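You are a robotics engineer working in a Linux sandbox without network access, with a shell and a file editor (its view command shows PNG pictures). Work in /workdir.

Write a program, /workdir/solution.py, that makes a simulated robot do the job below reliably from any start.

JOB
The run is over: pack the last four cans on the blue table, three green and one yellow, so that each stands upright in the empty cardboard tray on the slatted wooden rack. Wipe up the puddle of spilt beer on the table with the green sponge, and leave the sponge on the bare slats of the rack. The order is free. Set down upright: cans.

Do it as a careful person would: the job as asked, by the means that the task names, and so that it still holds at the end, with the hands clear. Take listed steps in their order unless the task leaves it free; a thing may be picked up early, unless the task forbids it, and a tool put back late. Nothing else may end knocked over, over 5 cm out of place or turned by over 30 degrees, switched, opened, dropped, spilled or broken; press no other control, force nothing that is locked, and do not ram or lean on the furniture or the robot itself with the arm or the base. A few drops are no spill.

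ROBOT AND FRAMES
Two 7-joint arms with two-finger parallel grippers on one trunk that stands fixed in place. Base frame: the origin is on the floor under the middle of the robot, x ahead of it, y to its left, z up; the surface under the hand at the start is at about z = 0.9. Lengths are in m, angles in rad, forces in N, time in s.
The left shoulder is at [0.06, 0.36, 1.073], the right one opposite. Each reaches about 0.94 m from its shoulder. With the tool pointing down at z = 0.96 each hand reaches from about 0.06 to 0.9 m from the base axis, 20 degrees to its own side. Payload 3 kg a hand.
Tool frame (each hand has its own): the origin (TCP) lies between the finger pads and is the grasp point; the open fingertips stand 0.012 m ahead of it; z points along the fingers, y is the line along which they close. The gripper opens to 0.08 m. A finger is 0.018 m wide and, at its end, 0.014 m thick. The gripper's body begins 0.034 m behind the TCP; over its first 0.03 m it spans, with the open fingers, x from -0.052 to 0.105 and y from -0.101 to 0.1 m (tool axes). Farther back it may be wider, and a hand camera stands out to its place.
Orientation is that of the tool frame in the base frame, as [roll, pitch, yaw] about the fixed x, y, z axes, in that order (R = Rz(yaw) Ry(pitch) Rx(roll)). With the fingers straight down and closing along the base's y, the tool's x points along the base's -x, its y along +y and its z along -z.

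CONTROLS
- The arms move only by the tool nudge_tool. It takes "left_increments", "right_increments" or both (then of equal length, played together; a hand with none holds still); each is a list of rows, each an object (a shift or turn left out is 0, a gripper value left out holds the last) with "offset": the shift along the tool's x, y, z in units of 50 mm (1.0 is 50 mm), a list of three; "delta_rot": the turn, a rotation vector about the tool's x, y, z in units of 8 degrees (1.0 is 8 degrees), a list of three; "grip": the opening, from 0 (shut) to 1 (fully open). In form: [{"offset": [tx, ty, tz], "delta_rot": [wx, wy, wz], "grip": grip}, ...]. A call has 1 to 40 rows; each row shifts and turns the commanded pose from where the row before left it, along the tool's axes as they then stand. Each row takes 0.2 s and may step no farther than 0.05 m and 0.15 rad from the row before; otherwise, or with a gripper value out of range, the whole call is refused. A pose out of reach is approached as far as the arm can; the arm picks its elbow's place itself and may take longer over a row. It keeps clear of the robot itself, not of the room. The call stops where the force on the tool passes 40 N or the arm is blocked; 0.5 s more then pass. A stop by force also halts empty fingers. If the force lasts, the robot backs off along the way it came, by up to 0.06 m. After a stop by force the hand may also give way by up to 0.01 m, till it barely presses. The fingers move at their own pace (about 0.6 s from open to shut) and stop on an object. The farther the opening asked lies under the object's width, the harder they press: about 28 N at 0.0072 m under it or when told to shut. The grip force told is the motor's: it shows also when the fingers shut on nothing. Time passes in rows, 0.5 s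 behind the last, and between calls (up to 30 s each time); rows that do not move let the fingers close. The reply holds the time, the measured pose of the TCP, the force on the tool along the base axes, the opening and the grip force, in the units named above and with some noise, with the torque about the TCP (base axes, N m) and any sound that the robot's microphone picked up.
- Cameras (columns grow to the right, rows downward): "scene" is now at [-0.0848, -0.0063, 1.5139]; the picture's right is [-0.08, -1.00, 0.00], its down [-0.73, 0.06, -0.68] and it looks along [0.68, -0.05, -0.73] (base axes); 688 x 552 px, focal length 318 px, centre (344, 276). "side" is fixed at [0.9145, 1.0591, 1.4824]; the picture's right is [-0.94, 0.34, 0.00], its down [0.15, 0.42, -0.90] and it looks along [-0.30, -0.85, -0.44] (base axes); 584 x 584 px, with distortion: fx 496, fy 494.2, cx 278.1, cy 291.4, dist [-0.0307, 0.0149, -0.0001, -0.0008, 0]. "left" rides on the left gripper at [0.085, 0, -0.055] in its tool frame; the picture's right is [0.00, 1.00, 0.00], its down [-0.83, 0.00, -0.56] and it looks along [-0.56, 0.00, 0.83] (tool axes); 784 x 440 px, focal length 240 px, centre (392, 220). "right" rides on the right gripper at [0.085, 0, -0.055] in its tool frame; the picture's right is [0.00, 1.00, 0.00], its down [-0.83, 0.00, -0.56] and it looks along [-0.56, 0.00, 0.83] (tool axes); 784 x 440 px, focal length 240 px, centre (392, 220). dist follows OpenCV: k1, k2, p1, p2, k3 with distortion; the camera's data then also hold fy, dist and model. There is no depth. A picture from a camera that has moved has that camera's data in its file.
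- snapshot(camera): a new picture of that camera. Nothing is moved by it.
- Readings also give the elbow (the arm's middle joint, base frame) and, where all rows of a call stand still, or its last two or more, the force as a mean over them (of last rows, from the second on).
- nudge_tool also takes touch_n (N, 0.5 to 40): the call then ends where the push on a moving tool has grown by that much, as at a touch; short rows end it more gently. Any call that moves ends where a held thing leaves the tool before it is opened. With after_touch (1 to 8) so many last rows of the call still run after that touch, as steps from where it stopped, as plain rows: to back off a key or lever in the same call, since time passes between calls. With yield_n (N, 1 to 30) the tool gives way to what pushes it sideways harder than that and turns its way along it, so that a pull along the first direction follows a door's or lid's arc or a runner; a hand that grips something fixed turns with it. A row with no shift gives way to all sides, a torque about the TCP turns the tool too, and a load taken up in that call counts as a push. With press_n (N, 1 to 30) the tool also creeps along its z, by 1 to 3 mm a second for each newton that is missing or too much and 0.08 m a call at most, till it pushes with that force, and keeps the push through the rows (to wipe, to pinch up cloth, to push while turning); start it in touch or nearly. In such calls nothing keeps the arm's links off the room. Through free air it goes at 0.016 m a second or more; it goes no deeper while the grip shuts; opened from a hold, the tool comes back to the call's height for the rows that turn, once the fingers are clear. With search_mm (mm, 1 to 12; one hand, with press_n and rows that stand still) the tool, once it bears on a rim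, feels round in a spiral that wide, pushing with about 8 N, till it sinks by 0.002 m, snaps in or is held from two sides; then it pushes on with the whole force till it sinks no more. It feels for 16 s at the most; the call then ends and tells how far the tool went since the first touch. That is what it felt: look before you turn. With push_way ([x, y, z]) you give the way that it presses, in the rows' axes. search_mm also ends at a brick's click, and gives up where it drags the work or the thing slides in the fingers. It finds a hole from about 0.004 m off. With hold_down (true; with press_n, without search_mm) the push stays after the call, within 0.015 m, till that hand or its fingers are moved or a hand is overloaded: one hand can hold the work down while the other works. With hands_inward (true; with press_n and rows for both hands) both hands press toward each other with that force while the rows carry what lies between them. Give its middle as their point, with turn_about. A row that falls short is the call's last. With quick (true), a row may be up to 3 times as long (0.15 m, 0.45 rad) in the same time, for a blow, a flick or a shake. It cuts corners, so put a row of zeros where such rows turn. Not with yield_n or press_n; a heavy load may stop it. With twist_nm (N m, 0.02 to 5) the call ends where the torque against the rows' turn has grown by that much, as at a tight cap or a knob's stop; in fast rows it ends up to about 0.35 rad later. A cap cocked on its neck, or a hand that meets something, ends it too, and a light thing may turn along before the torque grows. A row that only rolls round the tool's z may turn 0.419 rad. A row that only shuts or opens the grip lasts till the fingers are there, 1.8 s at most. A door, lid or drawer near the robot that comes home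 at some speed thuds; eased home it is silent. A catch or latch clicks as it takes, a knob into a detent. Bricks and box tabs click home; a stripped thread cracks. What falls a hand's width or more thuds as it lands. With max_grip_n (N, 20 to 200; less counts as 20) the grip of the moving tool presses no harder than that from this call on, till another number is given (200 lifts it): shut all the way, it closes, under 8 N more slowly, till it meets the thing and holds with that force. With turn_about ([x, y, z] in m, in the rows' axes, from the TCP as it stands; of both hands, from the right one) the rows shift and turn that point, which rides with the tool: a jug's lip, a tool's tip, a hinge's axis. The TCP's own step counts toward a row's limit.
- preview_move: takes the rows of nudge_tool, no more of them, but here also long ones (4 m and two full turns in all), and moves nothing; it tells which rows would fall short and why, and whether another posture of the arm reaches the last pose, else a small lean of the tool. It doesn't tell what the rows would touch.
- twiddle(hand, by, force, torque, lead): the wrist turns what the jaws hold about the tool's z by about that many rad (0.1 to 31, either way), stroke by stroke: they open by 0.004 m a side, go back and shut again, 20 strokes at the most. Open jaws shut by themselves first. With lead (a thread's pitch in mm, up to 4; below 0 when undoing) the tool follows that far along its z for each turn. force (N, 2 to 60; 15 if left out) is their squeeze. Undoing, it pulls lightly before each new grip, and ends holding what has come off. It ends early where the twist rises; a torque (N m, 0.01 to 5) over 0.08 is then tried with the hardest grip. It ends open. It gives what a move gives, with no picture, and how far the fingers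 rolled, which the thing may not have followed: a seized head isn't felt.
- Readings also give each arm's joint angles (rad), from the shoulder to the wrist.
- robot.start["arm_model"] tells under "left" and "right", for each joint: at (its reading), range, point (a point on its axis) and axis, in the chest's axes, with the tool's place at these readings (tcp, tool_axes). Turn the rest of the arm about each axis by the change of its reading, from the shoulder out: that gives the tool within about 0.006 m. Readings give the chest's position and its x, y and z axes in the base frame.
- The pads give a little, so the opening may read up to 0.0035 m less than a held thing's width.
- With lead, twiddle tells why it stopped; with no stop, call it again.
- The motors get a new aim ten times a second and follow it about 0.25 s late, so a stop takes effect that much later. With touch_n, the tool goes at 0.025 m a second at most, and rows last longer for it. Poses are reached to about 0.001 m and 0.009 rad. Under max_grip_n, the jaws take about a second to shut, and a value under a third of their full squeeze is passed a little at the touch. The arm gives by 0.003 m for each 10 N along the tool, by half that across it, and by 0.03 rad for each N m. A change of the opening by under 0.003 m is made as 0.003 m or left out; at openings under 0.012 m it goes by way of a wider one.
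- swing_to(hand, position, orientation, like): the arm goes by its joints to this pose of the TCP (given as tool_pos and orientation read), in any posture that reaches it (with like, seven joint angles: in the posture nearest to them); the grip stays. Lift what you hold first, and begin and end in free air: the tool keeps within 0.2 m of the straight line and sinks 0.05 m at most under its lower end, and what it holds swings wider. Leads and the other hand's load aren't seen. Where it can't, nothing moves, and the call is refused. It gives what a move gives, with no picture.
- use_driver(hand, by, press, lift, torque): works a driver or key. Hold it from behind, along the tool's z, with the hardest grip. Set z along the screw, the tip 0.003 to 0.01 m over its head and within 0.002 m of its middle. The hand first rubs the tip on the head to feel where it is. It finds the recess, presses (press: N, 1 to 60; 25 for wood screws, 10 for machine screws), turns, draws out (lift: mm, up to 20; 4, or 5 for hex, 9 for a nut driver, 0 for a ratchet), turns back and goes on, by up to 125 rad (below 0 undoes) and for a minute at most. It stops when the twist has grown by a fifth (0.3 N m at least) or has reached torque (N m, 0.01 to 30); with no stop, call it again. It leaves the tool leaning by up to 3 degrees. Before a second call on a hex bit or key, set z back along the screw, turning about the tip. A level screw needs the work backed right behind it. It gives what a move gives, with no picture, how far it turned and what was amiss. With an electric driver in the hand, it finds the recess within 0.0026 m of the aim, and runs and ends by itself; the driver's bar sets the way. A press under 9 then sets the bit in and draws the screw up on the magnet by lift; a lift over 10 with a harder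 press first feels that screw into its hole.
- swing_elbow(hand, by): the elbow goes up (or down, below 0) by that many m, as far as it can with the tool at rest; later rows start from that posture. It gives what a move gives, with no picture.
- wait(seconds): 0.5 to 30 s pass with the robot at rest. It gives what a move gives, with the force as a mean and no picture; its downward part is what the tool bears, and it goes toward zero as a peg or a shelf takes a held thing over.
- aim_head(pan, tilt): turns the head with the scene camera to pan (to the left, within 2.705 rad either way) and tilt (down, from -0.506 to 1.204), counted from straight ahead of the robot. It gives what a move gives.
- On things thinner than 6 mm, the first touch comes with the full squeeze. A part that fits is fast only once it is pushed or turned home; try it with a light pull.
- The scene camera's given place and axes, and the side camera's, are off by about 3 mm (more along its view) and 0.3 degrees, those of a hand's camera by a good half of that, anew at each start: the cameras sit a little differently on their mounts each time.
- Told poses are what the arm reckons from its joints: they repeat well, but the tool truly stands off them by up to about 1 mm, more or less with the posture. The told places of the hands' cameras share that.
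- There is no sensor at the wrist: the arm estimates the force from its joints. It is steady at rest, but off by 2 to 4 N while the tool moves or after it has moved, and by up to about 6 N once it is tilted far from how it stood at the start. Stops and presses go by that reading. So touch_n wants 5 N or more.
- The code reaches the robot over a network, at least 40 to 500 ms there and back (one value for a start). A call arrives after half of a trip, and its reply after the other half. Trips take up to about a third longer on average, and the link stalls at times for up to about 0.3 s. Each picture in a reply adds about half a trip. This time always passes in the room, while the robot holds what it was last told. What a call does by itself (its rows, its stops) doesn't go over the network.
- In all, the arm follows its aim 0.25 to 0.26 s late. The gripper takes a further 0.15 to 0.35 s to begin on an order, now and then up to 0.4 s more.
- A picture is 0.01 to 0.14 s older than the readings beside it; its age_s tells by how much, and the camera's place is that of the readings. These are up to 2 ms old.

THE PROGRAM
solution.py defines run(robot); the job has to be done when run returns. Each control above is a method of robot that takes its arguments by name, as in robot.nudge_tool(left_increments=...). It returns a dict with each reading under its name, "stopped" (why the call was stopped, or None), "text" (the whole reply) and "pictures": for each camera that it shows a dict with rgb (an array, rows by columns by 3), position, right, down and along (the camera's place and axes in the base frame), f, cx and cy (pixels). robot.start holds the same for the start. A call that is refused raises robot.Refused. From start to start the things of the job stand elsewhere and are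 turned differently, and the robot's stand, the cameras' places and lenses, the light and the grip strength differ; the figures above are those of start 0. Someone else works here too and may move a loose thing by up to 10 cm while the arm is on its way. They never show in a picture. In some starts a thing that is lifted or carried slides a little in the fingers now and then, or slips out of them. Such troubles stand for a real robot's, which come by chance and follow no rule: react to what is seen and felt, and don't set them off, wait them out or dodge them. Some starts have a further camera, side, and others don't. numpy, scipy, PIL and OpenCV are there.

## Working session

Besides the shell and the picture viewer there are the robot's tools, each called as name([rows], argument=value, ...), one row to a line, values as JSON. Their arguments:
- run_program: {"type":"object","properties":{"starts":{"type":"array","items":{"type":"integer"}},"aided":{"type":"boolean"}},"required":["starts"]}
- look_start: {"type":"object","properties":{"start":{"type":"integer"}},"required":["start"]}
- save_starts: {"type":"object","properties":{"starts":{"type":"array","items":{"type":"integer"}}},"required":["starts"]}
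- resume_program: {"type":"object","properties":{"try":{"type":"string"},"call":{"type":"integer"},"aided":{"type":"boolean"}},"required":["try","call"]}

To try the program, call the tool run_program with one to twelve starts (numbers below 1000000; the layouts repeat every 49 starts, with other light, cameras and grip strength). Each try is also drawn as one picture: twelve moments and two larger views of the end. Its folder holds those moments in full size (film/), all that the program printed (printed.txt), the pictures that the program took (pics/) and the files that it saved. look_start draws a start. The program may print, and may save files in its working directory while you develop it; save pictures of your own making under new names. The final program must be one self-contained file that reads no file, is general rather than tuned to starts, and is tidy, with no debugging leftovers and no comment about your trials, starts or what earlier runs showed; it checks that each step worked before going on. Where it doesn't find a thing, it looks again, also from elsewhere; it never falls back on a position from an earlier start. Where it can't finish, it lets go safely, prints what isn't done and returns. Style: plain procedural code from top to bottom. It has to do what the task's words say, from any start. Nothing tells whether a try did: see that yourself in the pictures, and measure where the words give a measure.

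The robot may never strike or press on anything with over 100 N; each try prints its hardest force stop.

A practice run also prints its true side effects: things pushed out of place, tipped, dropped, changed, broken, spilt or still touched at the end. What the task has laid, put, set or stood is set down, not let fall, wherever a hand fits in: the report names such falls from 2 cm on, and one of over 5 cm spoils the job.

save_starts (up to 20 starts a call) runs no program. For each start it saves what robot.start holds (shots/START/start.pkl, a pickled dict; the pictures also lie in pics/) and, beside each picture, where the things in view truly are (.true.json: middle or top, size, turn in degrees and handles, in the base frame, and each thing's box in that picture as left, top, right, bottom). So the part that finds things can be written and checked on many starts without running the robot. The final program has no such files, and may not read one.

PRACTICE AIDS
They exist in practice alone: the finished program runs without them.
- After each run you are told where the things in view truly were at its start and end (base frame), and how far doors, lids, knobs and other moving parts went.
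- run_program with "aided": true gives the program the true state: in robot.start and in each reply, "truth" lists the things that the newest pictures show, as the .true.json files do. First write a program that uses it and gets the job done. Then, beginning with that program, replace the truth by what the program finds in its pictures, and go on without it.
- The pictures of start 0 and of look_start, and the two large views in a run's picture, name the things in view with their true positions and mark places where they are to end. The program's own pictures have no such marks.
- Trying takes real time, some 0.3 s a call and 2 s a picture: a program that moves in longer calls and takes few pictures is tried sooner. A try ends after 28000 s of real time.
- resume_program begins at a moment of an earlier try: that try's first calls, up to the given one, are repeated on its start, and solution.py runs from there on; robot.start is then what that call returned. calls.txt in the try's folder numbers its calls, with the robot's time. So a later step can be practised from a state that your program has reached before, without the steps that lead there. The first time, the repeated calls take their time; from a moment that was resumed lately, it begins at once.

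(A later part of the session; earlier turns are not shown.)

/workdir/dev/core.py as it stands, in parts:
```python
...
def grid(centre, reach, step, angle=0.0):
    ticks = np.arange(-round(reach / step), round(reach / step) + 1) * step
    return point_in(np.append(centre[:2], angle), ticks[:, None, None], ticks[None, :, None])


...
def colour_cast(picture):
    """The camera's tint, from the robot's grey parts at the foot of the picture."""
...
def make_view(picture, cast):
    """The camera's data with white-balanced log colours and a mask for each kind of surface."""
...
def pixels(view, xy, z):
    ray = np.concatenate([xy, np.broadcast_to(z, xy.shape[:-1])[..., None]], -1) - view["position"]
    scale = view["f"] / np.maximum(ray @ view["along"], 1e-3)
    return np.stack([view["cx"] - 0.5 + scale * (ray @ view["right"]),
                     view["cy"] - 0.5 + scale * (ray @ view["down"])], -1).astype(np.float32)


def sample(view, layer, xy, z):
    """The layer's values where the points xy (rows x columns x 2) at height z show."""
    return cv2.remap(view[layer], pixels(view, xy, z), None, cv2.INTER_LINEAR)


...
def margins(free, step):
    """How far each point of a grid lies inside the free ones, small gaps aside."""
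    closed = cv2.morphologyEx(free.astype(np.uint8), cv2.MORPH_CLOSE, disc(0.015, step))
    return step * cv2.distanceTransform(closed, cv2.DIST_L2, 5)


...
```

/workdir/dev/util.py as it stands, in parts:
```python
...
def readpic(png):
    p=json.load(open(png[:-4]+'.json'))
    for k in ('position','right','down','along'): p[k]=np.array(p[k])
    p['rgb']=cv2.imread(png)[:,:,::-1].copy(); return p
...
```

```bash
cd /workdir; sed -n 330,660p dev/core.py
```

```text
    """How clearly a rim shows near that can in a close picture, and the can's exact place."""
    centres = grid(can, 0.012, 0.0005).reshape(-1, 1, 2)
    rings = [sample(view, "colour", centres + ring(LID_R + off, 48), can[2]) for off in (-0.003, -0.001, 0.001)]
    scores = np.minimum(np.linalg.norm(np.diff(rings, axis=0), axis=3) / 0.6, 1).mean((0, 2))
    return scores.max(), np.append(centres[scores.argmax(), 0], can[2])


def find_can_near(view, can):
    """The can that stands about there in a close picture, on the table or on something higher; or None."""
    fits = [fit_rim(view, lid) for base in (TABLE_Z, SCALE_Z, TRAY_FLOOR_Z)
            for lid in find_lids(view, base + CAN_H, can, 0.1) if distance(lid, can) < 0.03 + abs(lid[2] - can[2])]
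    score, exact = max(fits, key=lambda fit: fit[0], default=(0.0, None))
    return exact if score > 0.45 else None


def is_on_rack(view, tray, xy):
    return gap_to_tray(tray, xy) < 0 or share_around(view, "brown", xy, RACK_Z, 0.06) > 0.4


def find_cans(view, tray):
    """The standing cans in the tray, on the rack and on the table."""
    cans = []
    for lid in find_lids(view, TABLE_Z + CAN_H, view["middle"], SIGHT):
        paint, grey = (share_on_wall(view, layer, lid[None, :2], lid[2], np.linspace(0.03, 0.08, 6))[0]
                       for layer in ("paint", "metal"))
        if paint > 0.05 + 0.2 * grey:
            raised = seen_at(view, lid, TRAY_FLOOR_Z + CAN_H)
            cans.append(raised if is_on_rack(view, tray, raised) else lid)
    return cans


def best_fit(view, scorer, guess, stages):
    """The best score and its (x, y, angle), narrowed down by stages of (reach, step, turn, count of angles)."""
    for reach, step, turn, count in stages:
        fits = []
        for angle in guess[2] + np.linspace(-turn, turn, count):
            points, scores = scorer(view, guess, reach, step, angle)
            fits.append((scores.max(), *points[scores.argmax()], angle))
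        guess = np.array(max(fits)[1:])
    return max(fits)[0], guess


def fallen_scores(view, centre, reach, step, angle, base):
    """Points round centre and how well a can, lying in that direction on that height, fits at each."""
    points = grid(centre, reach + CAN_H / 2, step, angle)

    def share(layer, height, width):
        box = [2 * round(size / 2 / step) + 1 for size in (width, CAN_H - 0.012)]
        mask = sample(view, layer, points, base + height)
        filled = 0.3 * mask + 0.7 * cv2.morphologyEx(mask, cv2.MORPH_CLOSE, disc(0.014, step))
        return cv2.blur(filled, box, borderType=cv2.BORDER_CONSTANT)

    body = share("print", 0.01, 0.044) + share("print", CAN_R, 0.064) + share("print", 0.056, 0.044)
    scores = body / 3 * np.minimum(share("paint", CAN_R, 0.064) / 0.2, 1)
    return points.reshape(-1, 2), scores.ravel()


def find_fallen(view, standing, tray, centre, reach):
    """A can that lies within that reach of centre, or None."""
    view = {**view, "print": view["print"].copy()}
    for can in standing:
        rings = [pixels(view, can[:2] + ring(CAN_R + 0.005), z) for z in (can[2] - CAN_H, can[2])]
        cv2.fillConvexPoly(view["print"], cv2.convexHull(np.vstack(rings).astype(np.int32)), 0)
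    stages = (reach, 0.006, 1.5, 16), (0.02, 0.002, 0.2, 17)
    for base in (RACK_Z, TABLE_Z):
        score, can = best_fit(view, partial(fallen_scores, base=base), np.append(centre[:2], 0.0), stages)
        if score > 0.62 and (base == TABLE_Z or is_on_rack(view, tray, can)):
            return np.append(can, base)
    return None


def end_detail(view, can):
    """How much fine detail shows on the end that a fallen can points with: a lid has a tab, a foot is smooth."""
    face = grid(np.zeros(2), 0.014, 0.001)
    light = sample(view, "colour", point_in(can, CAN_H / 2 - 0.003, face[..., :1]), can[3] + CAN_R + face[..., 1])
    return np.std(light.mean(2) - cv2.GaussianBlur(light.mean(2), (0, 0), 2.5))


def tray_scores(view, centre, reach, step, angle):
    """Points round centre and how well a tray, turned by that angle, fits at each."""
    points = grid(centre, reach + TRAY_LENGTH / 2, step, angle)
    length, depth, gap = (round(size / step) for size in (TRAY_LENGTH / 2, TRAY_DEPTH / 2, 0.004))
    cans = cv2.dilate(sample(view, "paint", points, TRAY_RIM_Z), np.ones((round(0.04 / step),) * 2))

    def edges(z, axis):
        colour = sample(view, "colour", points, z)
        change = np.roll(colour, gap, axis) - np.roll(colour, -gap, axis)
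        change -= 0.7 * change.mean(2, keepdims=True)
        return np.minimum(np.linalg.norm(change, axis=2) / 0.15, 1)

    across = edges(TRAY_RIM_Z, 0)
    rims = cv2.blur(across, (2 * length, 1))
    ends = cv2.blur(edges(TRAY_RIM_Z, 1) * (1 - 0.7 * cans), (1, 2 * depth))
    lines = [np.roll(rims, depth, 0), np.roll(rims, -depth, 0), np.roll(ends, length, 1), np.roll(ends, -length, 1)]
    if view["along"][2] > -0.9:  # a slanting view also shows the foot of the near wall
        lines.append(np.roll(cv2.blur(edges(RACK_Z, 0), (2 * length, 1)), depth, 0))
    inside = (2 * length - 4 * gap, 2 * depth - 4 * gap)
    cardboard = cv2.blur(np.maximum(sample(view, "brown", points, TRAY_RIM_Z), cans), inside)
    scores = (np.mean(lines, axis=0) - cv2.blur(across * (1 - cans), inside)) * cardboard ** 2
    return points[length:-length, length:-length].reshape(-1, 2), scores[length:-length, length:-length].ravel()


def find_tray(view, guess, reach, turn):
    """The tray within that reach and turn of the guess, or None."""
    stages = (reach, 0.005, turn, 2 * round(turn / 0.05) + 1), (0.012, 0.002, 0.05, 11)
    score, tray = best_fit(view, tray_scores, guess, stages)
    return tray if score > 0.33 else None


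def find_sponges(view, base, centre, reach):
    """Green blocks of the sponge's size that would lie at that height."""
    step = 0.002
    points = grid(centre, reach, step)
    footprint = sample(view, "sponge", points, base) * sample(view, "sponge", points, base + SPONGE_H) > 0.5
    footprint = cv2.morphologyEx(footprint.astype(np.uint8), cv2.MORPH_CLOSE, disc(0.005, step))
    sponges = []
    for outline in cv2.findContours(footprint, cv2.RETR_EXTERNAL, cv2.CHAIN_APPROX_SIMPLE)[0]:
        corners = points[0, 0] + step * cv2.boxPoints(cv2.minAreaRect(outline))[:, ::-1]
        short, long = sorted(np.diff(corners[:3], axis=0), key=np.linalg.norm)
        if 0.55 < np.linalg.norm(short) / SPONGE_WIDTH < 1.3 and 0.55 < np.linalg.norm(long) / SPONGE_LENGTH < 1.3:
            sponges.append(np.array([*corners.mean(0), np.arctan2(long[1], long[0]), base]))
    return sponges


def find_sponge(view):
    """The sponge on the table or on the rack, or None."""
    fits = [(share_around(view, surface, sponge, base, 0.075), sponge)
            for base, surface in ((TABLE_Z, "table"), (RACK_Z, "brown"))
            for sponge in find_sponges(view, base, view["middle"], SIGHT)]
    share, sponge = max(fits, key=lambda fit: fit[0], default=(0.0, None))
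    return sponge if share > 0.3 else None


def find_puddle(view):
    """The points of a dark patch with the table round it, and these with the clear table next to them; or None."""
    step = 0.003
    points = grid(view["middle"], SIGHT, step)
    beer, table = (sample(view, layer, points, TABLE_Z) for layer in ("beer", "table"))
    core, band = disc(0.036, step), disc(0.078, step) - np.pad(disc(0.06, step), 6)
    scores = cv2.filter2D(beer, -1, core / core.sum()) * cv2.filter2D(table, -1, band / band.sum())
    radii = np.arange(step, 0.075, step)[:, None]
    rays = points.reshape(-1, 2)[scores.argmax()] + radii[..., None] * ring(1.0, 72)
    clear = sample(view, "table", rays, TABLE_Z) > 0.5
    bounded = cv2.erode(clear.any(0).astype(np.uint8), np.ones((5, 1))).ravel() > 0
    if scores.max() * bounded.mean() < 0.45:
        return None
    edges = radii[clear.argmax(0), 0]
    wet = radii < np.where(bounded, edges, np.median(edges[bounded]))
    return rays[wet], rays[bounded & (wet | (cv2.erode(clear.astype(np.uint8), np.ones((5, 5))) > 0))]


def beer_is_gone(view, site):
    """True if the table shows at all these points, with no beer on it."""
    beer, table = (sample(view, layer, site[None], TABLE_Z) > 0.5 for layer in ("beer", "table"))
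    return beer.sum() < 6 and table.mean() > 0.9


def margins(free, step):
    """How far each point of a grid lies inside the free ones, small gaps aside."""
    closed = cv2.morphologyEx(free.astype(np.uint8), cv2.MORPH_CLOSE, disc(0.015, step))
    return step * cv2.distanceTransform(closed, cv2.DIST_L2, 5)


def find_rack_spot(view, hand, tray):
    """The hand's pose for setting the sponge well within the bare slats, or None."""
    points = grid(tray, SIGHT, 0.005)
    margin = margins(sample(view, "brown", points, RACK_Z) * sample(view, "brown", points, TABLE_Z) > 0.5, 0.005)
    free = (margin > 0.07) & (gap_to_tray(tray, points) > 0.14)
    points, margin = points[free], margin[free]
    for i in np.argsort(0.1 * distance(points, SHOULDER[hand]) - np.minimum(margin, 0.1)):
        p = with_roll_near(hand, pose(points[i], RACK_Z + SPONGE_HOLD, tray[2]), -2.0)
        if in_reach(hand, p + 0.04 * UP):
            return p
    return None


def find_clear_place(view, fallen):
    """The hand to carry a fallen can, the hand to tip it up and a clear place on the table for that; or None."""
    points = grid(view["middle"], SIGHT, 0.01)
    own = (distance(points, fallen) < 0.15) * sample(view, "print", points, TABLE_Z)
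    margin = margins(sample(view, "table", points, TABLE_Z) + own > 0.5, 0.01)
    points, margin = points[margin > 0.11], margin[margin > 0.11]
    order = np.argsort(0.1 * distance(points, fallen) - np.minimum(margin, 0.15))
    for carrier, i, hand in product(sorted(SIDE, key=lambda name: distance(SHOULDER[name], fallen)), order, SIDE):
        direction = bearing(SHOULDER[hand], points[i]) + 1.35 * SIDE[hand]
        place = np.array([*(points[i] - 0.025 * unit(direction)), direction, TABLE_Z])
        if (all(in_reach(carrier, grasp_across(carrier, can)) for can in (fallen, place))
                and all(in_reach(hand, p) for p in tipping_path(hand, place))):
            return carrier, hand, place
    return None


# ---------------------------------------------------------------- planning the packing

def grasp_depth(tilt):
    """How far under the lid the grasp point can go with the palm still clear of the can."""
    return 0.030 - 0.017 * tilt


def hand_below(p, z):
    """The open hand's outermost points that lie under that height."""
    points = p[:3] + HAND_POINTS @ tool_axes(p).T
    return points[points[:, 2] < z + 0.002]


def clearance(p, cans):
    """The least sideways gap between the open hand and the cans."""
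    return min([distance(hand_below(p, can[2]), can).min(initial=1.0) - CAN_R for can in cans], default=1.0)


def easiest_poses(hand, stops, tilt, cans):
    """The cost and poses of the best heading for these stops (xy, z) among the cans."""
    best = (np.inf, [])
    for heading in np.pi - SIDE[hand] * np.radians(np.arange(-60, 280, 8)):
        poses = [pose(xy, z, heading, tilt) for xy, z in stops]
        if all(in_reach(hand, p) for p in poses):
            gap = min(clearance(p, cans) for p in (poses[0], poses[-1]))
            stretch, roll = np.max([arm_posture(hand, p) for p in poses], axis=0)
            cost = 80 * max(0.0, 0.02 - gap) + 0.1 * (roll + 2.0) ** 2 + 30 * max(0.0, stretch - 0.66)
            if gap > 0.007 and cost < best[0]:
                best = (cost, poses)
    return best


def carry_height(start, end, cans, least):
    """How high a can's foot has to be carried on this lane."""
    in_the_way = [can[2] for can in cans
                  if gap_to_lane(can, start[:2], end[:2]) < min(2 * CAN_R + 0.012, distance(can, start) - 0.002)]
    return max([least] + in_the_way) + 0.02


def plan_grasp(hand, can, tilt, others):
    """The cost of taking the can, and the pose for it."""
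    z = can[2] - grasp_depth(tilt)
    cost, poses = easiest_poses(hand, [(can, z), (can, z + 0.13)], tilt, others)
    return cost + 2 * distance(can, SHOULDER[hand]), poses[:1]


def plan_set_down(hand, tray, spot, tilt, packed):
    """The cost, and the poses low before the tray, high before it, over the spot and at the spot."""
    gate, slot = (point_in(tray, inward, spot[1]) for inward in (GATE, spot[0]))
    if any(distance(can, slot) < 2 * CAN_R + 0.01 for can in packed):
        return np.inf, []
    hold = CAN_H - grasp_depth(tilt)
    over = carry_height(gate, slot, packed, TRAY_RIM_Z)
    stops = [(gate, RACK_Z + 0.02 + hold), (gate, over + hold), (slot, over + hold), (slot, TRAY_FLOOR_Z + hold)]
    cost, poses = easiest_poses(hand, stops, tilt, packed)
    return cost + 12 * (over - TRAY_RIM_Z) + 8 * (spot[0] - TRAY_SPOTS[0][0]), poses


def plan_packing(loose, packed, tray, failed):
    """The moves of the easiest way to pack the loose cans, each (hand, can, spot, tilt).

    A way of taking a can that is listed as failed is chosen only if there is no other.
    """
    @lru_cache(None)
    def grasp_cost(i, rest, hand, tilt):
        tried = sum(h == hand and t == tilt and distance(can, loose[i]) < 0.03 for h, can, _, t in failed)
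        return plan_grasp(hand, loose[i], tilt, [loose[j] for j in rest] + packed)[0] + 5 * tried

    @lru_cache(None)
    def set_down_cost(spot, filled, hand, tilt):
        stood = [np.append(point_in(tray, *other), TRAY_FLOOR_Z + CAN_H) for other in filled]
        return plan_set_down(hand, tray, spot, tilt, packed + stood)[0]

    @lru_cache(None)
    def carry_cost(i, rest, spot):
        return 15 * (carry_height(loose[i], point_in(tray, GATE, spot[1]), [loose[j] for j in rest], RACK_Z) - RACK_Z)

    @lru_cache(None)
    def easiest(left, filled):
        best = (100.0 * len(left), [])
        for i, hand, tilt, spot in product(left, SIDE, TILTS, TRAY_SPOTS):
            cost = grasp_cost(i, left - {i}, hand, tilt) + set_down_cost(spot, filled, hand, tilt)
            if cost < np.inf:
                later_cost, later = easiest(left - {i}, filled | {spot})
                cost += carry_cost(i, left - {i}, spot) + 4 * tilt ** 2 + later_cost
                if cost < best[0]:
                    best = (cost, [(hand, loose[i], spot, tilt)] + later)
        return best

    return easiest(frozenset(range(len(loose))), frozenset())[1]


def grasp_across(hand, fallen, roll=-0.8):
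    """The pose for taking a fallen can by its middle."""
    return with_roll_near(hand, pose(fallen, fallen[3] + CAN_R + 0.004, fallen[2]), roll, np.pi)


def tipping_path(hand, fallen):
    """The poses that tip a fallen can, held by its neck, up over the foot that it points with."""
    edge, hold = point_in(fallen, CAN_H / 2, 0.0), CAN_H - 0.024
    path = []
    for slope in np.linspace(0, np.pi / 2, 13):
        back, up = Rotation.from_euler("z", slope).apply([hold, CAN_R + 0.003, 0])[:2]
        path.append(pose(edge - back * unit(fallen[2]), fallen[3] + up + 0.001, fallen[2], 0.7 - slope))
    turns = with_roll_near(hand, path[6], -0.8) - path[6]
    return [p + turns for p in path]


# ---------------------------------------------------------------- the cans

def locate_tray(robot, known):
    """The tray's exact place, or None. It is measured from above unless it still stands where it did."""
    if known is not None:
        rough = find_tray(look(robot, "scene"), known, 0.15, 0.5)
        if rough is not None and distance(rough, known) < 0.025 and abs(rough[2] - known[2]) < 0.05:
            return known
    pan = robot.start["head pan, tilt"][0]
    rough = search(robot, lambda view: find_tray(view, np.append(view["middle"], pan), 0.55, 1.0))
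    if rough is None:
        return None
    exact = find_tray(look_from_above(robot, rough), rough, 0.08, 0.15)
    return rough if exact is None else exact


def locate_cans(robot, tray, missed):
    """The loose standing cans, the packed ones and a fallen one or None.

    What a close look has twice shown to be no can is left out. A packed can near a spot counts as on it.
    """
    cans, fallen = [], None
    for view in views_round(robot):
        cans += [can for can in find_cans(view, tray) if all(distance(can, other) > 0.05 for other in cans)
                 and sum(distance(can, other) < 0.03 for other in missed) < 2]
        if len(cans) < CAN_COUNT and fallen is None:
            fallen = find_fallen(view, cans, tray, view["middle"], SIGHT)
        if len(cans) + (fallen is not None) >= CAN_COUNT:
            break
    packed = [can for can in cans if gap_to_tray(tray, can) < 0]
    for can, spot in product(packed, TRAY_SPOTS):
```

```bash
cd /workdir; sed -n 660,1000p dev/core.py; cat dev/devtail.py; cat dev/lg.sh; cat dev/ed.py; cat dev/exp_topple.py
```

```text
    for can, spot in product(packed, TRAY_SPOTS):
        if distance(can, point_in(tray, *spot)) < 0.025:
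            can[:2] = point_in(tray, *spot)
    return [can for can in cans if gap_to_tray(tray, can) >= 0], packed, fallen


def aim_at_can(robot, hand, can, tilt, others):
    """Brings the hand down over the can, looking twice. Gives the pose for taking it, or None if it isn't there."""
    grasp, = plan_grasp(hand, can, tilt, others)[1]
    for height in (0.13, 0.06):
        can = find_can_near(look(robot, hand), can) if move(robot, hand, [grasp + height * UP]) else None
        if can is None:
            return None
        grasp = pose(can, can[2] - grasp_depth(tilt), *grasp[3:])
    return grasp


def pack_can(robot, hand, grasp, path, others):
    """Takes the can under the hand and sets it down in the tray by that path. True if it was."""
    low, gate, over, slot = path
    hold = CAN_H - grasp_depth(grasp[4])
    least = RACK_Z if len(others) == CAN_COUNT - 1 else TABLE_Z + 2 * CAN_R  # one may have fallen over
    low[2] = hold + carry_height(grasp, gate, others, max(least, grasp[2] - hold))
    way = [pose(grasp, low[2], *grasp[3:]), low, pose(gate, max(low[2], gate[2]), *gate[3:])]
    if not (path_is_free(robot, hand, [grasp, *way, over, slot]) and move(robot, hand, [grasp + 0.055 * UP])
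            and move(robot, hand, [grasp], step=0.005, touch_n=8)):
        return False
    set_grip(robot, hand, 0.0)
    if (holds_can(hand) and move(robot, hand, way, step=0.03) and move(robot, hand, [over], step=0.03)
            and holds_can(hand) and lower_till_touch(robot, hand, slot, 0.008) < 0.035 and holds_can(hand)):
        set_grip(robot, hand, OPEN)
        move(robot, hand, [over, gate + 0.04 * UP], step=0.03)
        return True
    if holds_can(hand):
        rise(robot, hand, way[-1][2])
        move(robot, hand, [pose(grasp, way[-1][2], *grasp[3:])], step=0.03)
        lower_till_touch(robot, hand, grasp, 0.008)
    set_grip(robot, hand, OPEN)
    return False


def aim_at_fallen(robot, hand, fallen, packed, tray):
    """Brings the hand high over a fallen can and looks. Gives its exact place, or None if it isn't there."""
    rise(robot, hand, 1.15)
    move(robot, hand, [pose(fallen, 1.15, grasp_across(hand, fallen, -1.8)[3])])
    return find_fallen(look(robot, hand), packed, tray, fallen, 0.12)


def shift_fallen(robot, hand, fallen, place, packed, tray):
    """Lays a fallen can on the place, turned to point as that does if the wrist allows. True if it was laid there."""
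    inside = gap_to_tray(tray, fallen) < 0

    def fits(p):
        walls = gap_to_tray(tray, hand_below(p, TRAY_RIM_Z - 0.005))
        return in_reach(hand, p) and clearance(p, packed) > 0.003 and np.all((walls < 0) == inside)

    def laid(p):
        return with_roll_near(hand, pose(place, grasp_across(hand, place)[2], place[2] + p[3] - fallen[2]), -0.8)

    grasps = [p for p in (grasp_across(hand, fallen, roll) for roll in (-2.4, 0.75)) if fits(p)]
    if not grasps:
        return False
    grasp = min(grasps, key=lambda p: max(abs(arm_posture(hand, q)[1] + 0.8) for q in (p, laid(p))))
    end = laid(grasp) if in_reach(hand, laid(grasp)) else grasp_across(hand, place)
    move(robot, hand, [pose(grasp, 1.15, grasp[3])])
    move(robot, hand, [grasp + 0.07 * UP], step=0.02, touch_n=8)
    move(robot, hand, [grasp], step=0.005, touch_n=8)
    if 0.006 < current_pose(hand)[2] - grasp[2] < 0.025:
        # A finger stands on something next to the can, so the open hand first rolls it toward free room.
        aside = 0.025 * np.sign(place_in(fallen, place)[1]) * np.append(unit(fallen[2] + np.pi / 2), [0, 0, 0])
        move(robot, hand, [current_pose(hand) + 0.004 * UP, current_pose(hand) + 0.004 * UP + aside], step=0.004)
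        grasp = grasp + aside
        move(robot, hand, [grasp], step=0.005, touch_n=8)
    if current_pose(hand)[2] - grasp[2] > 0.008:
        return False
    set_grip(robot, hand, 0.0)
    z = (TRAY_FLOOR_Z + CAN_H if inside else RACK_Z) + 0.06
    way = [pose(grasp, z, grasp[3]), pose(end, z, grasp[3]), pose(end, z, end[3]), end + 0.04 * UP]
    arrived = holds_can(hand) and move(robot, hand, way, step=0.03)
    if holds_can(hand):
        lower_till_touch(robot, hand, pose(current_pose(hand), end[2], current_pose(hand)[3]), 0.008)
    set_grip(robot, hand, OPEN)
    return arrived


def tip_up(robot, hand, fallen):
    """Takes a fallen can by its neck and tips it up over its foot."""
    path = tipping_path(hand, fallen)
    if (path_is_free(robot, hand, [path[0] + 0.12 * UP] + path)
            and move(robot, hand, [path[0] + 0.12 * UP, path[0] + 0.06 * UP])):
        move(robot, hand, [path[0]], step=0.005, touch_n=8)
        if current_pose(hand)[2] - path[0][2] < 0.005:
            set_grip(robot, hand, 0.0)
            if holds_can(hand) and move(robot, hand, path, step=0.015):
                move(robot, hand, [path[-1] - 0.008 * UP], step=0.0025, touch_n=5)
            set_grip(robot, hand, OPEN)


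def stand_up(robot, fallen, packed, tray):
    """Lays a fallen can on a clear part of the table, turns its foot outward and tips it up."""
    found = search(robot, lambda view: find_clear_place(view, fallen))
    if found is None:
        return
    carrier, hand, place = found
    fallen = aim_at_fallen(robot, carrier, fallen, packed, tray)
    laid = fallen is not None and shift_fallen(robot, carrier, fallen, place, packed, tray)
    if carrier != hand:
        park(robot, carrier)
    limit = SMOOTH
    for _ in range(3):
        fallen = aim_at_fallen(robot, hand, place, packed, tray) if laid else None
        if fallen is None or distance(fallen, place) > 0.05:
            break
        fallen[2] = grasp_across(hand, fallen, -1.8)[3]
        move(robot, hand, [pose(point_in(fallen, 0.06, 0.0), TABLE_Z + 0.1, fallen[2])])
        detail = end_detail(look(robot, hand), fallen)
        if detail < limit:
            tip_up(robot, hand, fallen)
            break
        limit = max(limit, 0.75 * detail)
        laid = shift_fallen(robot, hand, fallen + [0, 0, np.pi, 0], place, packed, tray)
    park(robot, hand)


def pack_cans(robot, tray):
    """Packs can after can, looking anew before each. Gives the tray's place and the number of cans in it."""
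    failed, missed = [], []
    for tries_left in range(3 * CAN_COUNT, -1, -1):
        loose, packed, fallen = locate_cans(robot, tray, missed)
        moves = plan_packing(loose, packed, tray, failed)
        if len(packed) >= CAN_COUNT or not tries_left or (not moves and fallen is None):
            return tray, len(packed)
        if moves:
            hand, can, spot, tilt = moves[0]
            others = [other for other in loose if other is not can] + packed
            grasp = aim_at_can(robot, hand, can, tilt, others)
            if grasp is None:
                missed.append(can)
            if grasp is None or not pack_can(robot, hand, grasp, plan_set_down(hand, tray, spot, tilt, packed)[1], others):
                failed.append(moves[0])
            park(robot, hand)
        else:
            stand_up(robot, fallen, packed, tray)
        seen = locate_tray(robot, tray)
        tray = tray if seen is None else seen


# ---------------------------------------------------------------- the sponge

def pick_sponge(robot, hand, sponge, roll):
    """Takes the sponge across its width and lifts it. Gives its exact place, or None with the hand empty."""
    def grasp_at(place):
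        return with_roll_near(hand, pose(place, place[3] + SPONGE_HOLD, place[2]), roll, np.pi)

    for _ in range(3):
        grasp = grasp_at(sponge)
        roll = arm_posture(hand, grasp)[1]
        rise(robot, hand, 1.16)
        move(robot, hand, [pose(grasp, 1.16, grasp[3]), grasp + 0.08 * UP])
        seen = find_sponges(look(robot, hand), sponge[3], sponge, 0.2)
        if not seen:
            return None
        expected, sponge = sponge, seen[0]
        if distance(sponge, expected) < 0.025:
            break
    grasp = grasp_at(sponge)
    if not (move(robot, hand, [grasp + 0.06 * UP]) and move(robot, hand, [grasp], step=0.005, touch_n=8)):
        return None
    set_grip(robot, hand, 0.024)
    if holds_sponge(hand) and move(robot, hand, [grasp + 0.1 * UP], step=0.03) and holds_sponge(hand):
        return sponge
    lay_down(robot, hand, grasp)
    return None


def lay_down(robot, hand, p):
    """Sets the sponge, if it is still held, down at that pose, and opens the hand."""
    if holds_sponge(hand):
        move(robot, hand, [pose(p, max(current_pose(hand)[2], p[2] + 0.035), p[3]), p + 0.035 * UP])
        lower_till_touch(robot, hand, p, 0.012)
    set_grip(robot, hand, OPEN)


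def wipe(robot, hand, wet, heading, spread):
    """Presses the sponge on the table and draws it over the wet points and back, in two lanes."""
    frame = np.append(wet.mean(0), heading)
    inward, along = place_in(frame, wet)
    near, far = inward.min() + 0.032 - spread, inward.max() - 0.024 + spread
    left, right = along.max() + 0.01 + spread, along.min() + 0.008 - spread
    corners = [point_in(frame, *corner) for corner in ((far, left), (far, right), (near, right), (near, left))]
    shoulder = SHOULDER[hand][:2]
    corners = [shoulder + (corner - shoulder) * max(1.0, NEAREST / distance(corner, shoulder)) for corner in corners]
    first = with_roll_near(hand, pose(corners[0], TABLE_Z + SPONGE_HOLD, heading), -2.0)
    if move(robot, hand, [first + 0.1 * UP, first + 0.03 * UP]) and holds_sponge(hand):
        height = lower_till_touch(robot, hand, first, 0.011)
        if height < 0.015:
            lanes = [pose(corner, first[2] + height - 0.001, first[3]) for corner in corners]
            move(robot, hand, lanes, step=0.012, press_n=5)
    rise(robot, hand, first[2] + 0.1)


def sponge_is_stowed(sponge, tray):
    return sponge is not None and sponge[3] == RACK_Z and gap_to_tray(tray, sponge) > SPONGE_WIDTH / 2


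def wipe_and_stow(robot, tray):
    """Wipes till the beer is gone and leaves the sponge on the slats. Tells whether each of them is done."""
    wet, site = search(robot, find_puddle) or (None, None)
    wipes = 0
    for attempt in range(7):
        sponge = search(robot, find_sponge)
        dry = wet is not None and wipes > 0 and beer_is_gone(look(robot, "scene"), site)
        to_wipe = wet is not None and not dry and wipes < 3
        if sponge is None or attempt == 6 or (sponge_is_stowed(sponge, tray) and not to_wipe):
            return dry, sponge_is_stowed(sponge, tray)
        hand = min(SIDE, key=lambda name: distance(SHOULDER[name], sponge))
        spot = search(robot, lambda view: find_rack_spot(view, hand, tray))
        exact = pick_sponge(robot, hand, sponge, (-1.4, -1.4, 0.2, -2.0)[attempt % 4])
        if exact is not None:
            # The close picture shows by how much the far one misplaces things on the table.
            correction = (exact - sponge)[:2] * (distance(exact, sponge) < 0.015)
            if to_wipe:
                wipe(robot, hand, wet + correction, tray[2], 0.004 * wipes)
                wipes += holds_sponge(hand)
            if spot is None:
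                spot = with_roll_near(hand, pose(exact, exact[3] + SPONGE_HOLD, tray[2]), -2.0)
            lay_down(robot, hand, spot)
        park(robot, hand)


# ---------------------------------------------------------------- the job

def run(robot):
    now.update(robot.start)
    for camera in ("scene", "left", "right"):
        casts[camera] = colour_cast(robot.start["pictures"][camera])
    for hand in SIDE:
        park(robot, hand)

    tray = locate_tray(robot, None)
    if tray is None:
        print("Not done: the tray was not found, so nothing was packed or wiped.")
        return
    tray, count = pack_cans(robot, tray)
    dry, stowed = wipe_and_stow(robot, tray)
    if count < CAN_COUNT:
        tray, count = pack_cans(robot, tray)

    if count < CAN_COUNT:
        print(f"Not done: only {count} of the {CAN_COUNT} cans stand in the tray.")
    if not dry:
        print("Not done: the puddle was not seen to be wiped up.")
    if not stowed:
        print("Not done: the sponge does not lie on the rack's slats.")
    if count >= CAN_COUNT and dry and stowed:
        print("Done: the cans stand in the tray, the table is dry and the sponge lies on the slats.")


# ======== development logging (not part of the final program)
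import json as _json, time as _time
def _log(*a):
    with open('log.txt', 'a') as f: print(f"[{now.get('time', 0):.1f}]", *a, file=f)
def _fmt(x):
    if isinstance(x, np.ndarray): return f'<{len(x)} pts {np.round(x.mean(0), 3)}>' if x.ndim > 1 else str(np.round(x, 4).tolist())
    if isinstance(x, (list, tuple)): return '(' + ', '.join(_fmt(y) for y in x) + ')'
    if isinstance(x, float): return f'{x:.4f}'
    return str(x)
def _traced(fn):
    def g(*a, **k):
        r = fn(*a, **k); _log(fn.__name__, '->', _fmt(r)); return r
    return g
for _n in ('find_cans', 'find_tray', 'find_sponge', 'find_puddle', 'beer_is_gone', 'find_rack_spot', 'plan_packing', 'aim_at_can', 'pack_can', 'pick_sponge', 'lower_till_touch', 'path_is_free', 'locate_tray', 'stand_up', 'find_fallen', 'find_can_near', 'find_clear_place', 'end_detail', 'shift_fallen', 'tip_up'):
    if _n in globals(): globals()[_n] = _traced(globals()[_n])
class _Proxy:
    def __init__(s, r): s.r = r; s.n = 0; s.start = r.start; s.Refused = r.Refused
    def __getattr__(s, name):
        def call(**k):
            r = getattr(s.r, name)(**k); s.n += 1
            if name == 'snapshot':
                _log(f'#{s.n} snapshot', k['camera'])
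                for q in r.get('truth', []):
                    if q['name'].endswith(' can') and q.get('tilt', 0) > 8: _log('   TRUE', q['name'], q['centre'], 'tilt', q['tilt'], 'dir', round(np.radians(q['yaw'] + 90), 2))
                with open('truth.jsonl', 'a') as f: f.write(_json.dumps({'n': s.n, 'cam': k['camera'], 'time': now['time'], 'truth': r.get('truth', []), 'now': {q: now[q] for q in now if q.endswith(('tool_pos', 'orientation', 'width'))}}) + '\n')
            elif name == 'nudge_tool':
                h = 'left' if 'left_increments' in k else 'right'
                _log(f'#{s.n}', h, len(k[h + '_increments']), {q: v for q, v in k.items() if 'incr' not in q} or '', r[h + '_tool_pos'], 'F', r[h + '_wrist_force'], 'w', r[h + '_gripper_width'], r[h + '_grip_force'], 'E', r[h + '_elbow'], 'STOP ' + r['stopped'] if r['stopped'] else '', r.get('sound') or '')
            else: _log(f'#{s.n}', name, r['text'][:200] if name == 'preview_move' else (r['left_elbow'], r['right_elbow'], r['stopped']) if name == 'swing_elbow' else '')
            return r
        return call
_run = run
def run(robot):
    _run(_Proxy(robot))
#!/bin/bash
# condensed log: vision results and stops
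grep -v "swing_elbow\|aim_head\|preview_move\|find_tray\|locate_tray\|path_is_free -> True\|find_cans\|find_rack" $1/log.txt | grep -v "^\[[0-9.]*\] #[0-9]* \(left\|right\) .*[0-9]\]  $" | sed 's/ E \[[^]]*\]//; s/stopped in row/r/; s/the force on the tool changed.*/touch/; s/; the commanded.*//; s/dark ale can/G/; s/pilsner can/Y/' | uniq | cut -c1-${2:-150}
s=open('/workdir/dev/core.py').read()
def rep(a,b):
    global s
    assert s.count(a)==1,(a,s.count(a))
    s=s.replace(a,b)
def between(a,b,new):
    global s
    assert s.count(a)==1,(a,s.count(a))
    i=s.index(a); j=s.index(b,i); s=s[:i]+new+s[j:]
def save(): open('/workdir/dev/core.py','w').write(s)

def _topple(robot):
    now.update(robot.start)
    for hand in SIDE: park(robot, hand)
    T = robot.snapshot(camera='scene')['truth']
    open('truth.jsonl', 'a').close()
    cans = [np.append(t['centre'][:2], 1.057) for t in T if t['name'].endswith(' can')]
    tray = [t for t in T if t['name'] == 'empty tray'][0]; tray = np.array([*tray.get('top', tray.get('centre'))[:2], np.radians(tray['yaw'] + 90)])
    rng = np.random.default_rng(int(np.asarray(robot.start['pictures']['scene']['rgb'], float).sum()) % 100000)
    can = sorted(cans, key=lambda c: -place_in(tray, c)[1])[rng.integers(2)]
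    others = [c for c in cans if c is not can]
    while True:
        goal = point_in(tray, rng.uniform(-0.36, -0.24), rng.uniform(0.05, 0.5))
        if min(distance(goal, c) for c in others) > 0.2: break
    hand = min(SIDE, key=lambda h: distance(SHOULDER[h], can) + distance(SHOULDER[h], goal))
    g, = plan_grasp(hand, can, 0.0, others)[1]
    move(robot, hand, [g + 0.1 * UP, g + 0.04 * UP]); move(robot, hand, [g], step=0.015); set_grip(robot, hand, 0)
    while True:
        p = with_roll_near(hand, pose(goal, 1.035, rng.uniform(0, 6.28), 0.6), -0.8)
        if in_reach(hand, p): break
    move(robot, hand, [g + 0.18 * UP, pose(p, 1.2, p[3], 0), p]); set_grip(robot, hand, OPEN); robot.wait(seconds=2); park(robot, hand)
    _log('TOPPLED at', np.round(goal, 3))
def run(robot):
    robot = _Proxy(robot); _topple(robot); start = dict(robot.start); robot.start = {**start, **{k: v for k, v in now.items() if k != 'pictures' and k != 'head pan, tilt'}}; _run(robot)
```

View /workdir/start0/pics/000_scene.png

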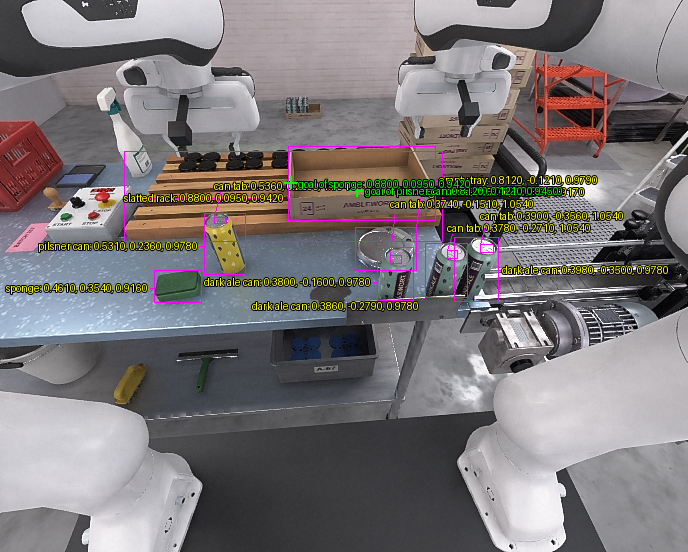

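```bash
cd /workdir; cat dev/tplan.py; dev/lg.sh runs/014_start102 | head -120
```

```text
from util import *
from core import *
import time,sys
seen=set(); high=0
for s in range(49):
    st,tr=load(s)
    tray=np.array([*tr['tray'],tr['tray_ang']])
    key=tuple(np.round(tray,2))
    table=[np.array([*c,1.057]) for c in tr['cans']]
    out=[]; t0=time.time()
    moves=plan_packing(table,[],tray,[]); packed=[]; t1=time.time(); odd=False
    for hand,can,spot,tilt in moves:
        table=[c for c in table if c is not can]
        c1,G=plan_grasp(hand,can,tilt,table+packed); c2,P=plan_set_down(hand,tray,spot,tilt,packed); g=G[0]
        f=carry_height(g,P[1],table+packed,RACK_Z); odd|=f>0.97 or spot[0]>-0.05
        packed.append(np.array([*P[-1][:2],1.102]))
        out.append(f"{hand[0]} y{g[1]:+.2f} t{np.degrees(g[4]):.0f} h{np.degrees(g[3]):.0f}>{np.degrees(P[-1][3]):.0f} u{spot[1]:+.2f}{'F' if spot[0]>-0.05 else ''} r{max(arm_posture(hand,p)[0] for p in P):.2f}{' HIGH' if f>0.97 else ''}")
    if (key not in seen and len(seen)%3==0) or len(moves)<4 or odd or s==36: print(s,np.round(tray[:2],2),' | '.join(out),f'{t1-t0:.1f}s', 'FAIL' if len(moves)<4 else '')
    seen.add(key)
[8.8] #5 snapshot scene
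[20.7] #11 wait 
[29.9] TOPPLED at [ 0.468 -0.017]
[34.0] #19 snapshot scene
[34.0]    TRUE G [0.469, -0.01, 0.933] tilt 90 dir 4.21
[38.9] #21 snapshot right
[38.9]    TRUE G [0.469, -0.01, 0.933] tilt 90 dir 4.21
[43.5] #24 snapshot scene
[43.5]    TRUE G [0.469, -0.01, 0.933] tilt 90 dir 4.21
[43.5] find_fallen -> [0.4768, 0.0019, 1.075, 0.9]
[43.5] plan_packing -> ((left, [0.5479, 0.2135, 1.057], (-0.0780, 0.1430), 0.4400), (right, [0.4039, -0.3475, 1.057], (-0.0780, -0.1430), 0.0000), (ri
[50.1] #26 snapshot left
[50.1]    TRUE G [0.469, -0.01, 0.933] tilt 90 dir 4.21
[50.1] find_can_near -> [0.5434, 0.2075, 1.057]
[51.4] #28 snapshot left
[51.4]    TRUE G [0.469, -0.01, 0.933] tilt 90 dir 4.21
[51.4] find_can_near -> [0.5434, 0.207, 1.057]
[51.4] aim_at_can -> [0.5434, 0.207, 1.0345, 0.6981, 0.44]
[66.0] #36 left 11 {'touch_n': 5} [0.731, 0.0159, 1.0795] F [1.1, -0.9, -0.7] w 0.0651 44.2 STOP r 11 (left hand): touch
[68.7] lower_till_touch -> 0.0000
[71.9] pack_can -> True
[76.2] #41 snapshot scene
[76.2]    TRUE G [0.469, -0.01, 0.933] tilt 90 dir 4.21
[76.2] #42 snapshot scene
[76.2]    TRUE G [0.469, -0.01, 0.933] tilt 90 dir 4.21
[76.2] plan_packing -> ((right, [0.3898, -0.2773, 1.057], (-0.0780, -0.1430), 0.0000), (right, [0.4281, 0.0199, 1.057], (-0.0780, 0.0430), 0.2200), (r
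[80.5] #44 snapshot right
[80.5]    TRUE G [0.469, -0.01, 0.933] tilt 90 dir 4.21
[80.5] find_can_near -> [0.3863, -0.2808, 1.057]
[81.6] #46 snapshot right
[81.6]    TRUE G [0.469, -0.01, 0.933] tilt 90 dir 4.21
[81.6] find_can_near -> [0.3866, -0.2805, 1.057]
[81.6] aim_at_can -> [0.3866, -0.2805, 1.027, 5.4454, 0.0]
[95.9] #54 right 12 {'touch_n': 5} [0.736, -0.2701, 1.0721] F [-1.6, 0.3, -1.7] w 0.066 44.2 STOP r 11 (right hand): touch
[98.7] lower_till_touch -> 0.0001
[102.0] pack_can -> True
[106.0] #59 snapshot scene
[106.0]    TRUE G [0.469, -0.01, 0.933] tilt 90 dir 4.21
[106.0] #60 snapshot scene
[106.0]    TRUE G [0.469, -0.01, 0.933] tilt 90 dir 4.21
[106.0] plan_packing -> ((right, [0.4274, 0.0223, 1.057], (-0.0780, 0.0430), 0.2200), (right, [0.4039, -0.3475, 1.057], (-0.0780, -0.0430), 0.0000))
[111.0] #62 snapshot right
[111.0]    TRUE G [0.469, -0.01, 0.933] tilt 90 dir 4.21
[111.0] find_can_near -> None
[111.0] aim_at_can -> None
[116.9] #66 snapshot scene
[116.9]    TRUE G [0.469, -0.01, 0.933] tilt 90 dir 4.21
[116.9] #67 snapshot scene
[116.9]    TRUE G [0.469, -0.01, 0.933] tilt 90 dir 4.21
[116.9] plan_packing -> ((right, [0.4039, -0.3475, 1.057], (-0.0780, 0.0430), 0.2200), (right, [0.4268, 0.0175, 1.057], (-0.0780, -0.0430), 0.0000))
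[119.7] #69 snapshot right
[119.7]    TRUE G [0.469, -0.01, 0.933] tilt 90 dir 4.21
[119.7] find_can_near -> [0.3964, -0.3505, 1.057]
[120.9] #71 snapshot right
[120.9]    TRUE G [0.469, -0.01, 0.933] tilt 90 dir 4.21
[120.9] find_can_near -> [0.3984, -0.3515, 1.057]
[120.9] aim_at_can -> [0.3984, -0.3515, 1.0307, 5.3058, 0.22]
[135.9] #79 right 12 {'touch_n': 5} [0.7326, -0.0848, 1.0757] F [-1.7, -0.5, -2.1] w 0.066 43.9 STOP r 11 (right hand): touch
[138.7] lower_till_touch -> -0.0000
[142.2] pack_can -> True
[147.9] #84 snapshot scene
[147.9]    TRUE G [0.469, -0.01, 0.933] tilt 90 dir 4.21
[147.9] #85 snapshot scene
[147.9]    TRUE G [0.469, -0.01, 0.933] tilt 90 dir 4.21
[147.9] plan_packing -> ((right, [0.4274, 0.0209, 1.057], (-0.0780, -0.0430), 0.0000))
[152.6] #87 snapshot right
[152.6]    TRUE G [0.469, -0.01, 0.933] tilt 90 dir 4.21
[152.6] find_can_near -> None
[152.6] aim_at_can -> None
[159.1] #91 snapshot scene
[159.1]    TRUE G [0.469, -0.01, 0.933] tilt 90 dir 4.21
[159.1] #92 snapshot scene
[159.1]    TRUE G [0.469, -0.01, 0.933] tilt 90 dir 4.21
[159.1] find_fallen -> [0.4769, 0.0021, 1.05, 0.9]
[159.1] plan_packing -> ()
[159.1] #93 snapshot scene
[159.1]    TRUE G [0.469, -0.01, 0.933] tilt 90 dir 4.21
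[159.1] find_clear_place -> (left, left, [0.4581, 0.1458, 0.9103, 0.9])
[164.2] #95 snapshot left
[164.2]    TRUE G [0.469, -0.01, 0.933] tilt 90 dir 4.21
[164.2] find_fallen -> [0.4652, -0.012, 1.075, 0.9]
[181.8] #102 left 12 {'touch_n': 5} [0.4578, 0.146, 0.9375] F [0.5, 0.9, -1.7] w 0.0651 43.7 STOP r 11 (left hand): touch
[184.6] lower_till_touch -> 0.0005
[185.8] shift_fallen -> True
[188.8] #106 snapshot left
[188.8]    TRUE G [0.461, 0.147, 0.933] tilt 90 dir 4.03
[188.8] find_fallen -> [0.4591, 0.1501, 0.875, 0.9]
[190.4] #108 snapshot left
[190.4]    TRUE G [0.461, 0.147, 0.933] tilt 90 dir 4.03
[190.4] end_detail -> 0.08871012
[215.1] #115 left 12 {'touch_n': 5} [0.4583, 0.1463, 0.9372] F [-0.8, 1.5, -3.0] w 0.0651 43.3 STOP r 11 (left hand): touch
[217.8] lower_till_touch -> 0.0002
[219.0] shift_fallen -> True
[222.0] #119 snapshot left
[222.0]    TRUE G [0.461, 0.145, 0.933] tilt 90 dir 0.93
[222.0] find_fallen -> [0.4601, 0.1418, 0.925, 0.9]
[223.6] #121 snapshot left
[223.6]    TRUE G [0.461, 0.145, 0.933] tilt 90 dir 0.93
[223.6] end_detail -> 0.04294024
[236.4] #127 left 5 {'touch_n': 5} [0.5286, 0.2326, 1.0366] F [0.7, -0.3, -6.7] w 0.0655 43.6 STOP r 3 (left hand): touch
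[238.5] tip_up -> None
[243.1] stand_up -> None
[243.1] #132 snapshot scene
[243.1] #133 snapshot scene
[243.1] plan_packing -> ()
[243.1] #134 snapshot scene
[243.1] find_puddle -> (<1063 pts [ 0.421 -0.011]>, <1393 pts [ 0.423 -0.005]>)
[243.1] #135 snapshot scene
[243.1] find_sponge -> [0.5816, 0.3227, 0.9273, 0.9]
[243.1] #136 snapshot scene
[247.5] #138 snapshot left
[255.7] pick_sponge -> [0.5854, 0.3181, 0.9273, 0.9]
[259.0] #145 left 13 {'touch_n': 5} [0.4431, 0.0479, 0.9327] F [1.2, 0.8, -0.6] w 0.0265 14.9 STOP r 5 (left hand): touch
[260.7] lower_till_touch -> 0.0117
[271.8] #150 left 14 {'touch_n': 5} [0.7625, 0.434, 0.9623] F [1.3, 0.6, 2.1] w 0.0265 14.8 STOP r 12 (left hand): touch
[274.7] lower_till_touch -> -0.0007
[281.9] #155 snapshot scene
[281.9]    TRUE G [0.479, 0.189, 0.933] tilt 90 dir 0.47
[281.9] find_sponge -> [0.7519, 0.4367, 0.0454, 0.942]
[281.9] #156 snapshot scene
```

```bash
cd /workdir/dev; cat util.py data.py | head -80; ls ../runs/012_start15 ../runs/012_start15/pics | head -40
```

```text
import pickle, json, numpy as np, cv2
def load(s):
    st=pickle.load(open(f'/workdir/shots/{s}/start.pkl','rb'))
    T={}
    for cam in ['scene','left','right','side']:
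        try: t=json.load(open(f'/workdir/shots/{s}/pics/000_{cam}.true.json'))['things']
        except Exception: continue
        for x in t: T[(x['name'],tuple(x.get('centre',x.get('top'))))]=x
    T=list(T.values())
    rack=[t for t in T if t['name']=='slatted rack'][0]
    a=np.radians(rack['yaw']+90); R=np.array([[np.cos(a),-np.sin(a)],[np.sin(a),np.cos(a)]])
    o=np.array(rack['top'][:2])-R@np.array([0.88,0.095])
    tr=dict(R=R,o=o,ang=a,things=T,cans=[np.array(t['centre'][:2]) for t in T if t['name'].endswith(' can')],
            names=[t['name'] for t in T if t['name'].endswith(' can')],
            sponge=[t for t in T if t['name']=='sponge'][0],tray=o+R@np.array([0.812,-0.121]),tray_ang=a+np.radians(1))
    return st,tr
def proj(p,P):
    d=np.asarray(P,float)-p['position']; z=d@p['along']
    return np.stack([p['cx']+p['f']*(d@p['right'])/z,p['cy']+p['f']*(d@p['down'])/z],-1)
def roomview(p,tr,x0,x1,y0,y1,z,res):
    X,Y=np.meshgrid(np.arange(x1,x0,-res),np.arange(y1,y0,-res),indexing='ij')
    W=np.stack([X,Y],-1)@tr['R'].T+tr['o']
    uv=proj(p,np.dstack([W,np.full(X.shape,z)])).astype(np.float32)-0.5
    return cv2.remap(p['rgb'],uv[...,0],uv[...,1],cv2.INTER_LINEAR)
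def grid(ims,n,path):
    ims=list(ims)
    while len(ims)%n: ims.append(ims[0]*0)
    cv2.imwrite(path,np.vstack([np.hstack(ims[i:i+n]) for i in range(0,len(ims),n)])[:,:,::-1])
import glob, os
def readpic(png):
    p=json.load(open(png[:-4]+'.json'))
    for k in ('position','right','down','along'): p[k]=np.array(p[k])
    p['rgb']=cv2.imread(png)[:,:,::-1].copy(); return p
def runpics(d):
    """[(cam, png, record)] of an aided run"""
    recs=[json.loads(l) for l in open(d+'/truth.jsonl')]
    pngs=[f for f in sorted(glob.glob(d+'/pics/*.png')) if not os.path.basename(f).startswith('000_')]
    assert len(recs)==len(pngs),(len(recs),len(pngs))
    return [(r['cam'],f,r) for r,f in zip(recs,pngs)]
def sample(p,P):
    uv=np.round(proj(p,P)-0.5).astype(int); h,w=p['rgb'].shape[:2]
    ok=(uv[:,0]>=0)&(uv[:,0]<w)&(uv[:,1]>=0)&(uv[:,1]<h)
    return p['rgb'][uv[ok,1],uv[ok,0]].astype(float)
from util import *
def all_pics(cams=('scene','left','right'), starts=True, runs='/workdir/runs/008_*'):
    """yields (tag, cam, picture, cans[(x,y,top,name)], sponge|None, tr, now)"""
    if starts:
        for s in range(49):
            st,tr=load(s)
            for cam in cams:
                cans=[(*c,1.057,n) for c,n in zip(tr['cans'],tr['names'])]
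                p={k:(np.array(v) if isinstance(v,list) else v) for k,v in st['pictures'][cam].items()}
                yield f's{s}',cam,p,cans,tr['sponge'],tr,None
    for d in sorted(glob.glob(runs)):
        s=int(d.split('start')[-1]); _,tr=load(s%49)
        for cam,f,r in runpics(d):
            if cam not in cams: continue
            cans=[(*t['centre'][:2],t['foot_top_z'][1],t['name']) for t in r['truth'] if t['name'].endswith(' can')]
            sp=[t for t in r['truth'] if t['name']=='sponge']
            yield f[14:-4].replace('/pics',''),cam,readpic(f),cans,(sp[0] if sp else None),tr,r['now']
import functools
@functools.lru_cache(None)
def cast_of(tag,cam):
    import core as vision
    f=f'/workdir/shots/{tag[1:]}/pics/000_{cam}.png' if tag[0]=='s' else f"/workdir/runs/{tag.split('/')[0]}/pics/000_{cam}.png"
    return vision.colour_cast(readpic(f))
def view_of(tag,cam,p):
    import core as vision
    return vision.make_view(p,cast_of(tag.split('/')[0],cam))
../runs/012_start15:
calls.txt
film
film.png
log.txt
pics
printed.txt
solution.py
truth.jsonl

../runs/012_start15/pics:
000_left.json
000_left.png
000_right.json
000_right.png
000_scene.json
000_scene.png
000_side.json
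000_side.png
006_scene.json
006_scene.png
008_right.json
008_right.png
012_scene.json
012_scene.png
015_right.json
015_right.png
032_scene.json
032_scene.png
033_scene.json
033_scene.png
035_right.json
035_right.png
052_scene.json
052_scene.png
053_scene.json
053_scene.png
055_left.json
055_left.png
072_scene.json
```

```bash
cd /workdir/dev; cat > ev_tab.py <<'E'
from data import *
import core, sys
ims=[]
ds=sorted(glob.glob('/workdir/runs/008_*')+glob.glob('/workdir/runs/012_*'))
for d in ds:
    fs=sorted(glob.glob(d+'/pics/*_scene.png'))
    p=readpic(fs[min(7,len(fs)-1)]); v=core.make_view(p,core.colour_cast(readpic(fs[0])))
    pts=core.grid(v['middle'],.6,.004)
    rgb=cv2.remap(p['rgb'],core.pixels(v,pts,.9),None,cv2.INTER_LINEAR)
    m=core.margins(core.sample(v,'table',pts,.9)>.5,.004)
    o=rgb.copy(); o[m>0]=o[m>0]*.6+np.array([0,0,100]); o[m>.055]=(255,0,0)
    ims.append(o[::-1,::-1][60:280])
grid(ims,4,'a.png')
E
python ev_tab.py
```

```text
(no output)
```

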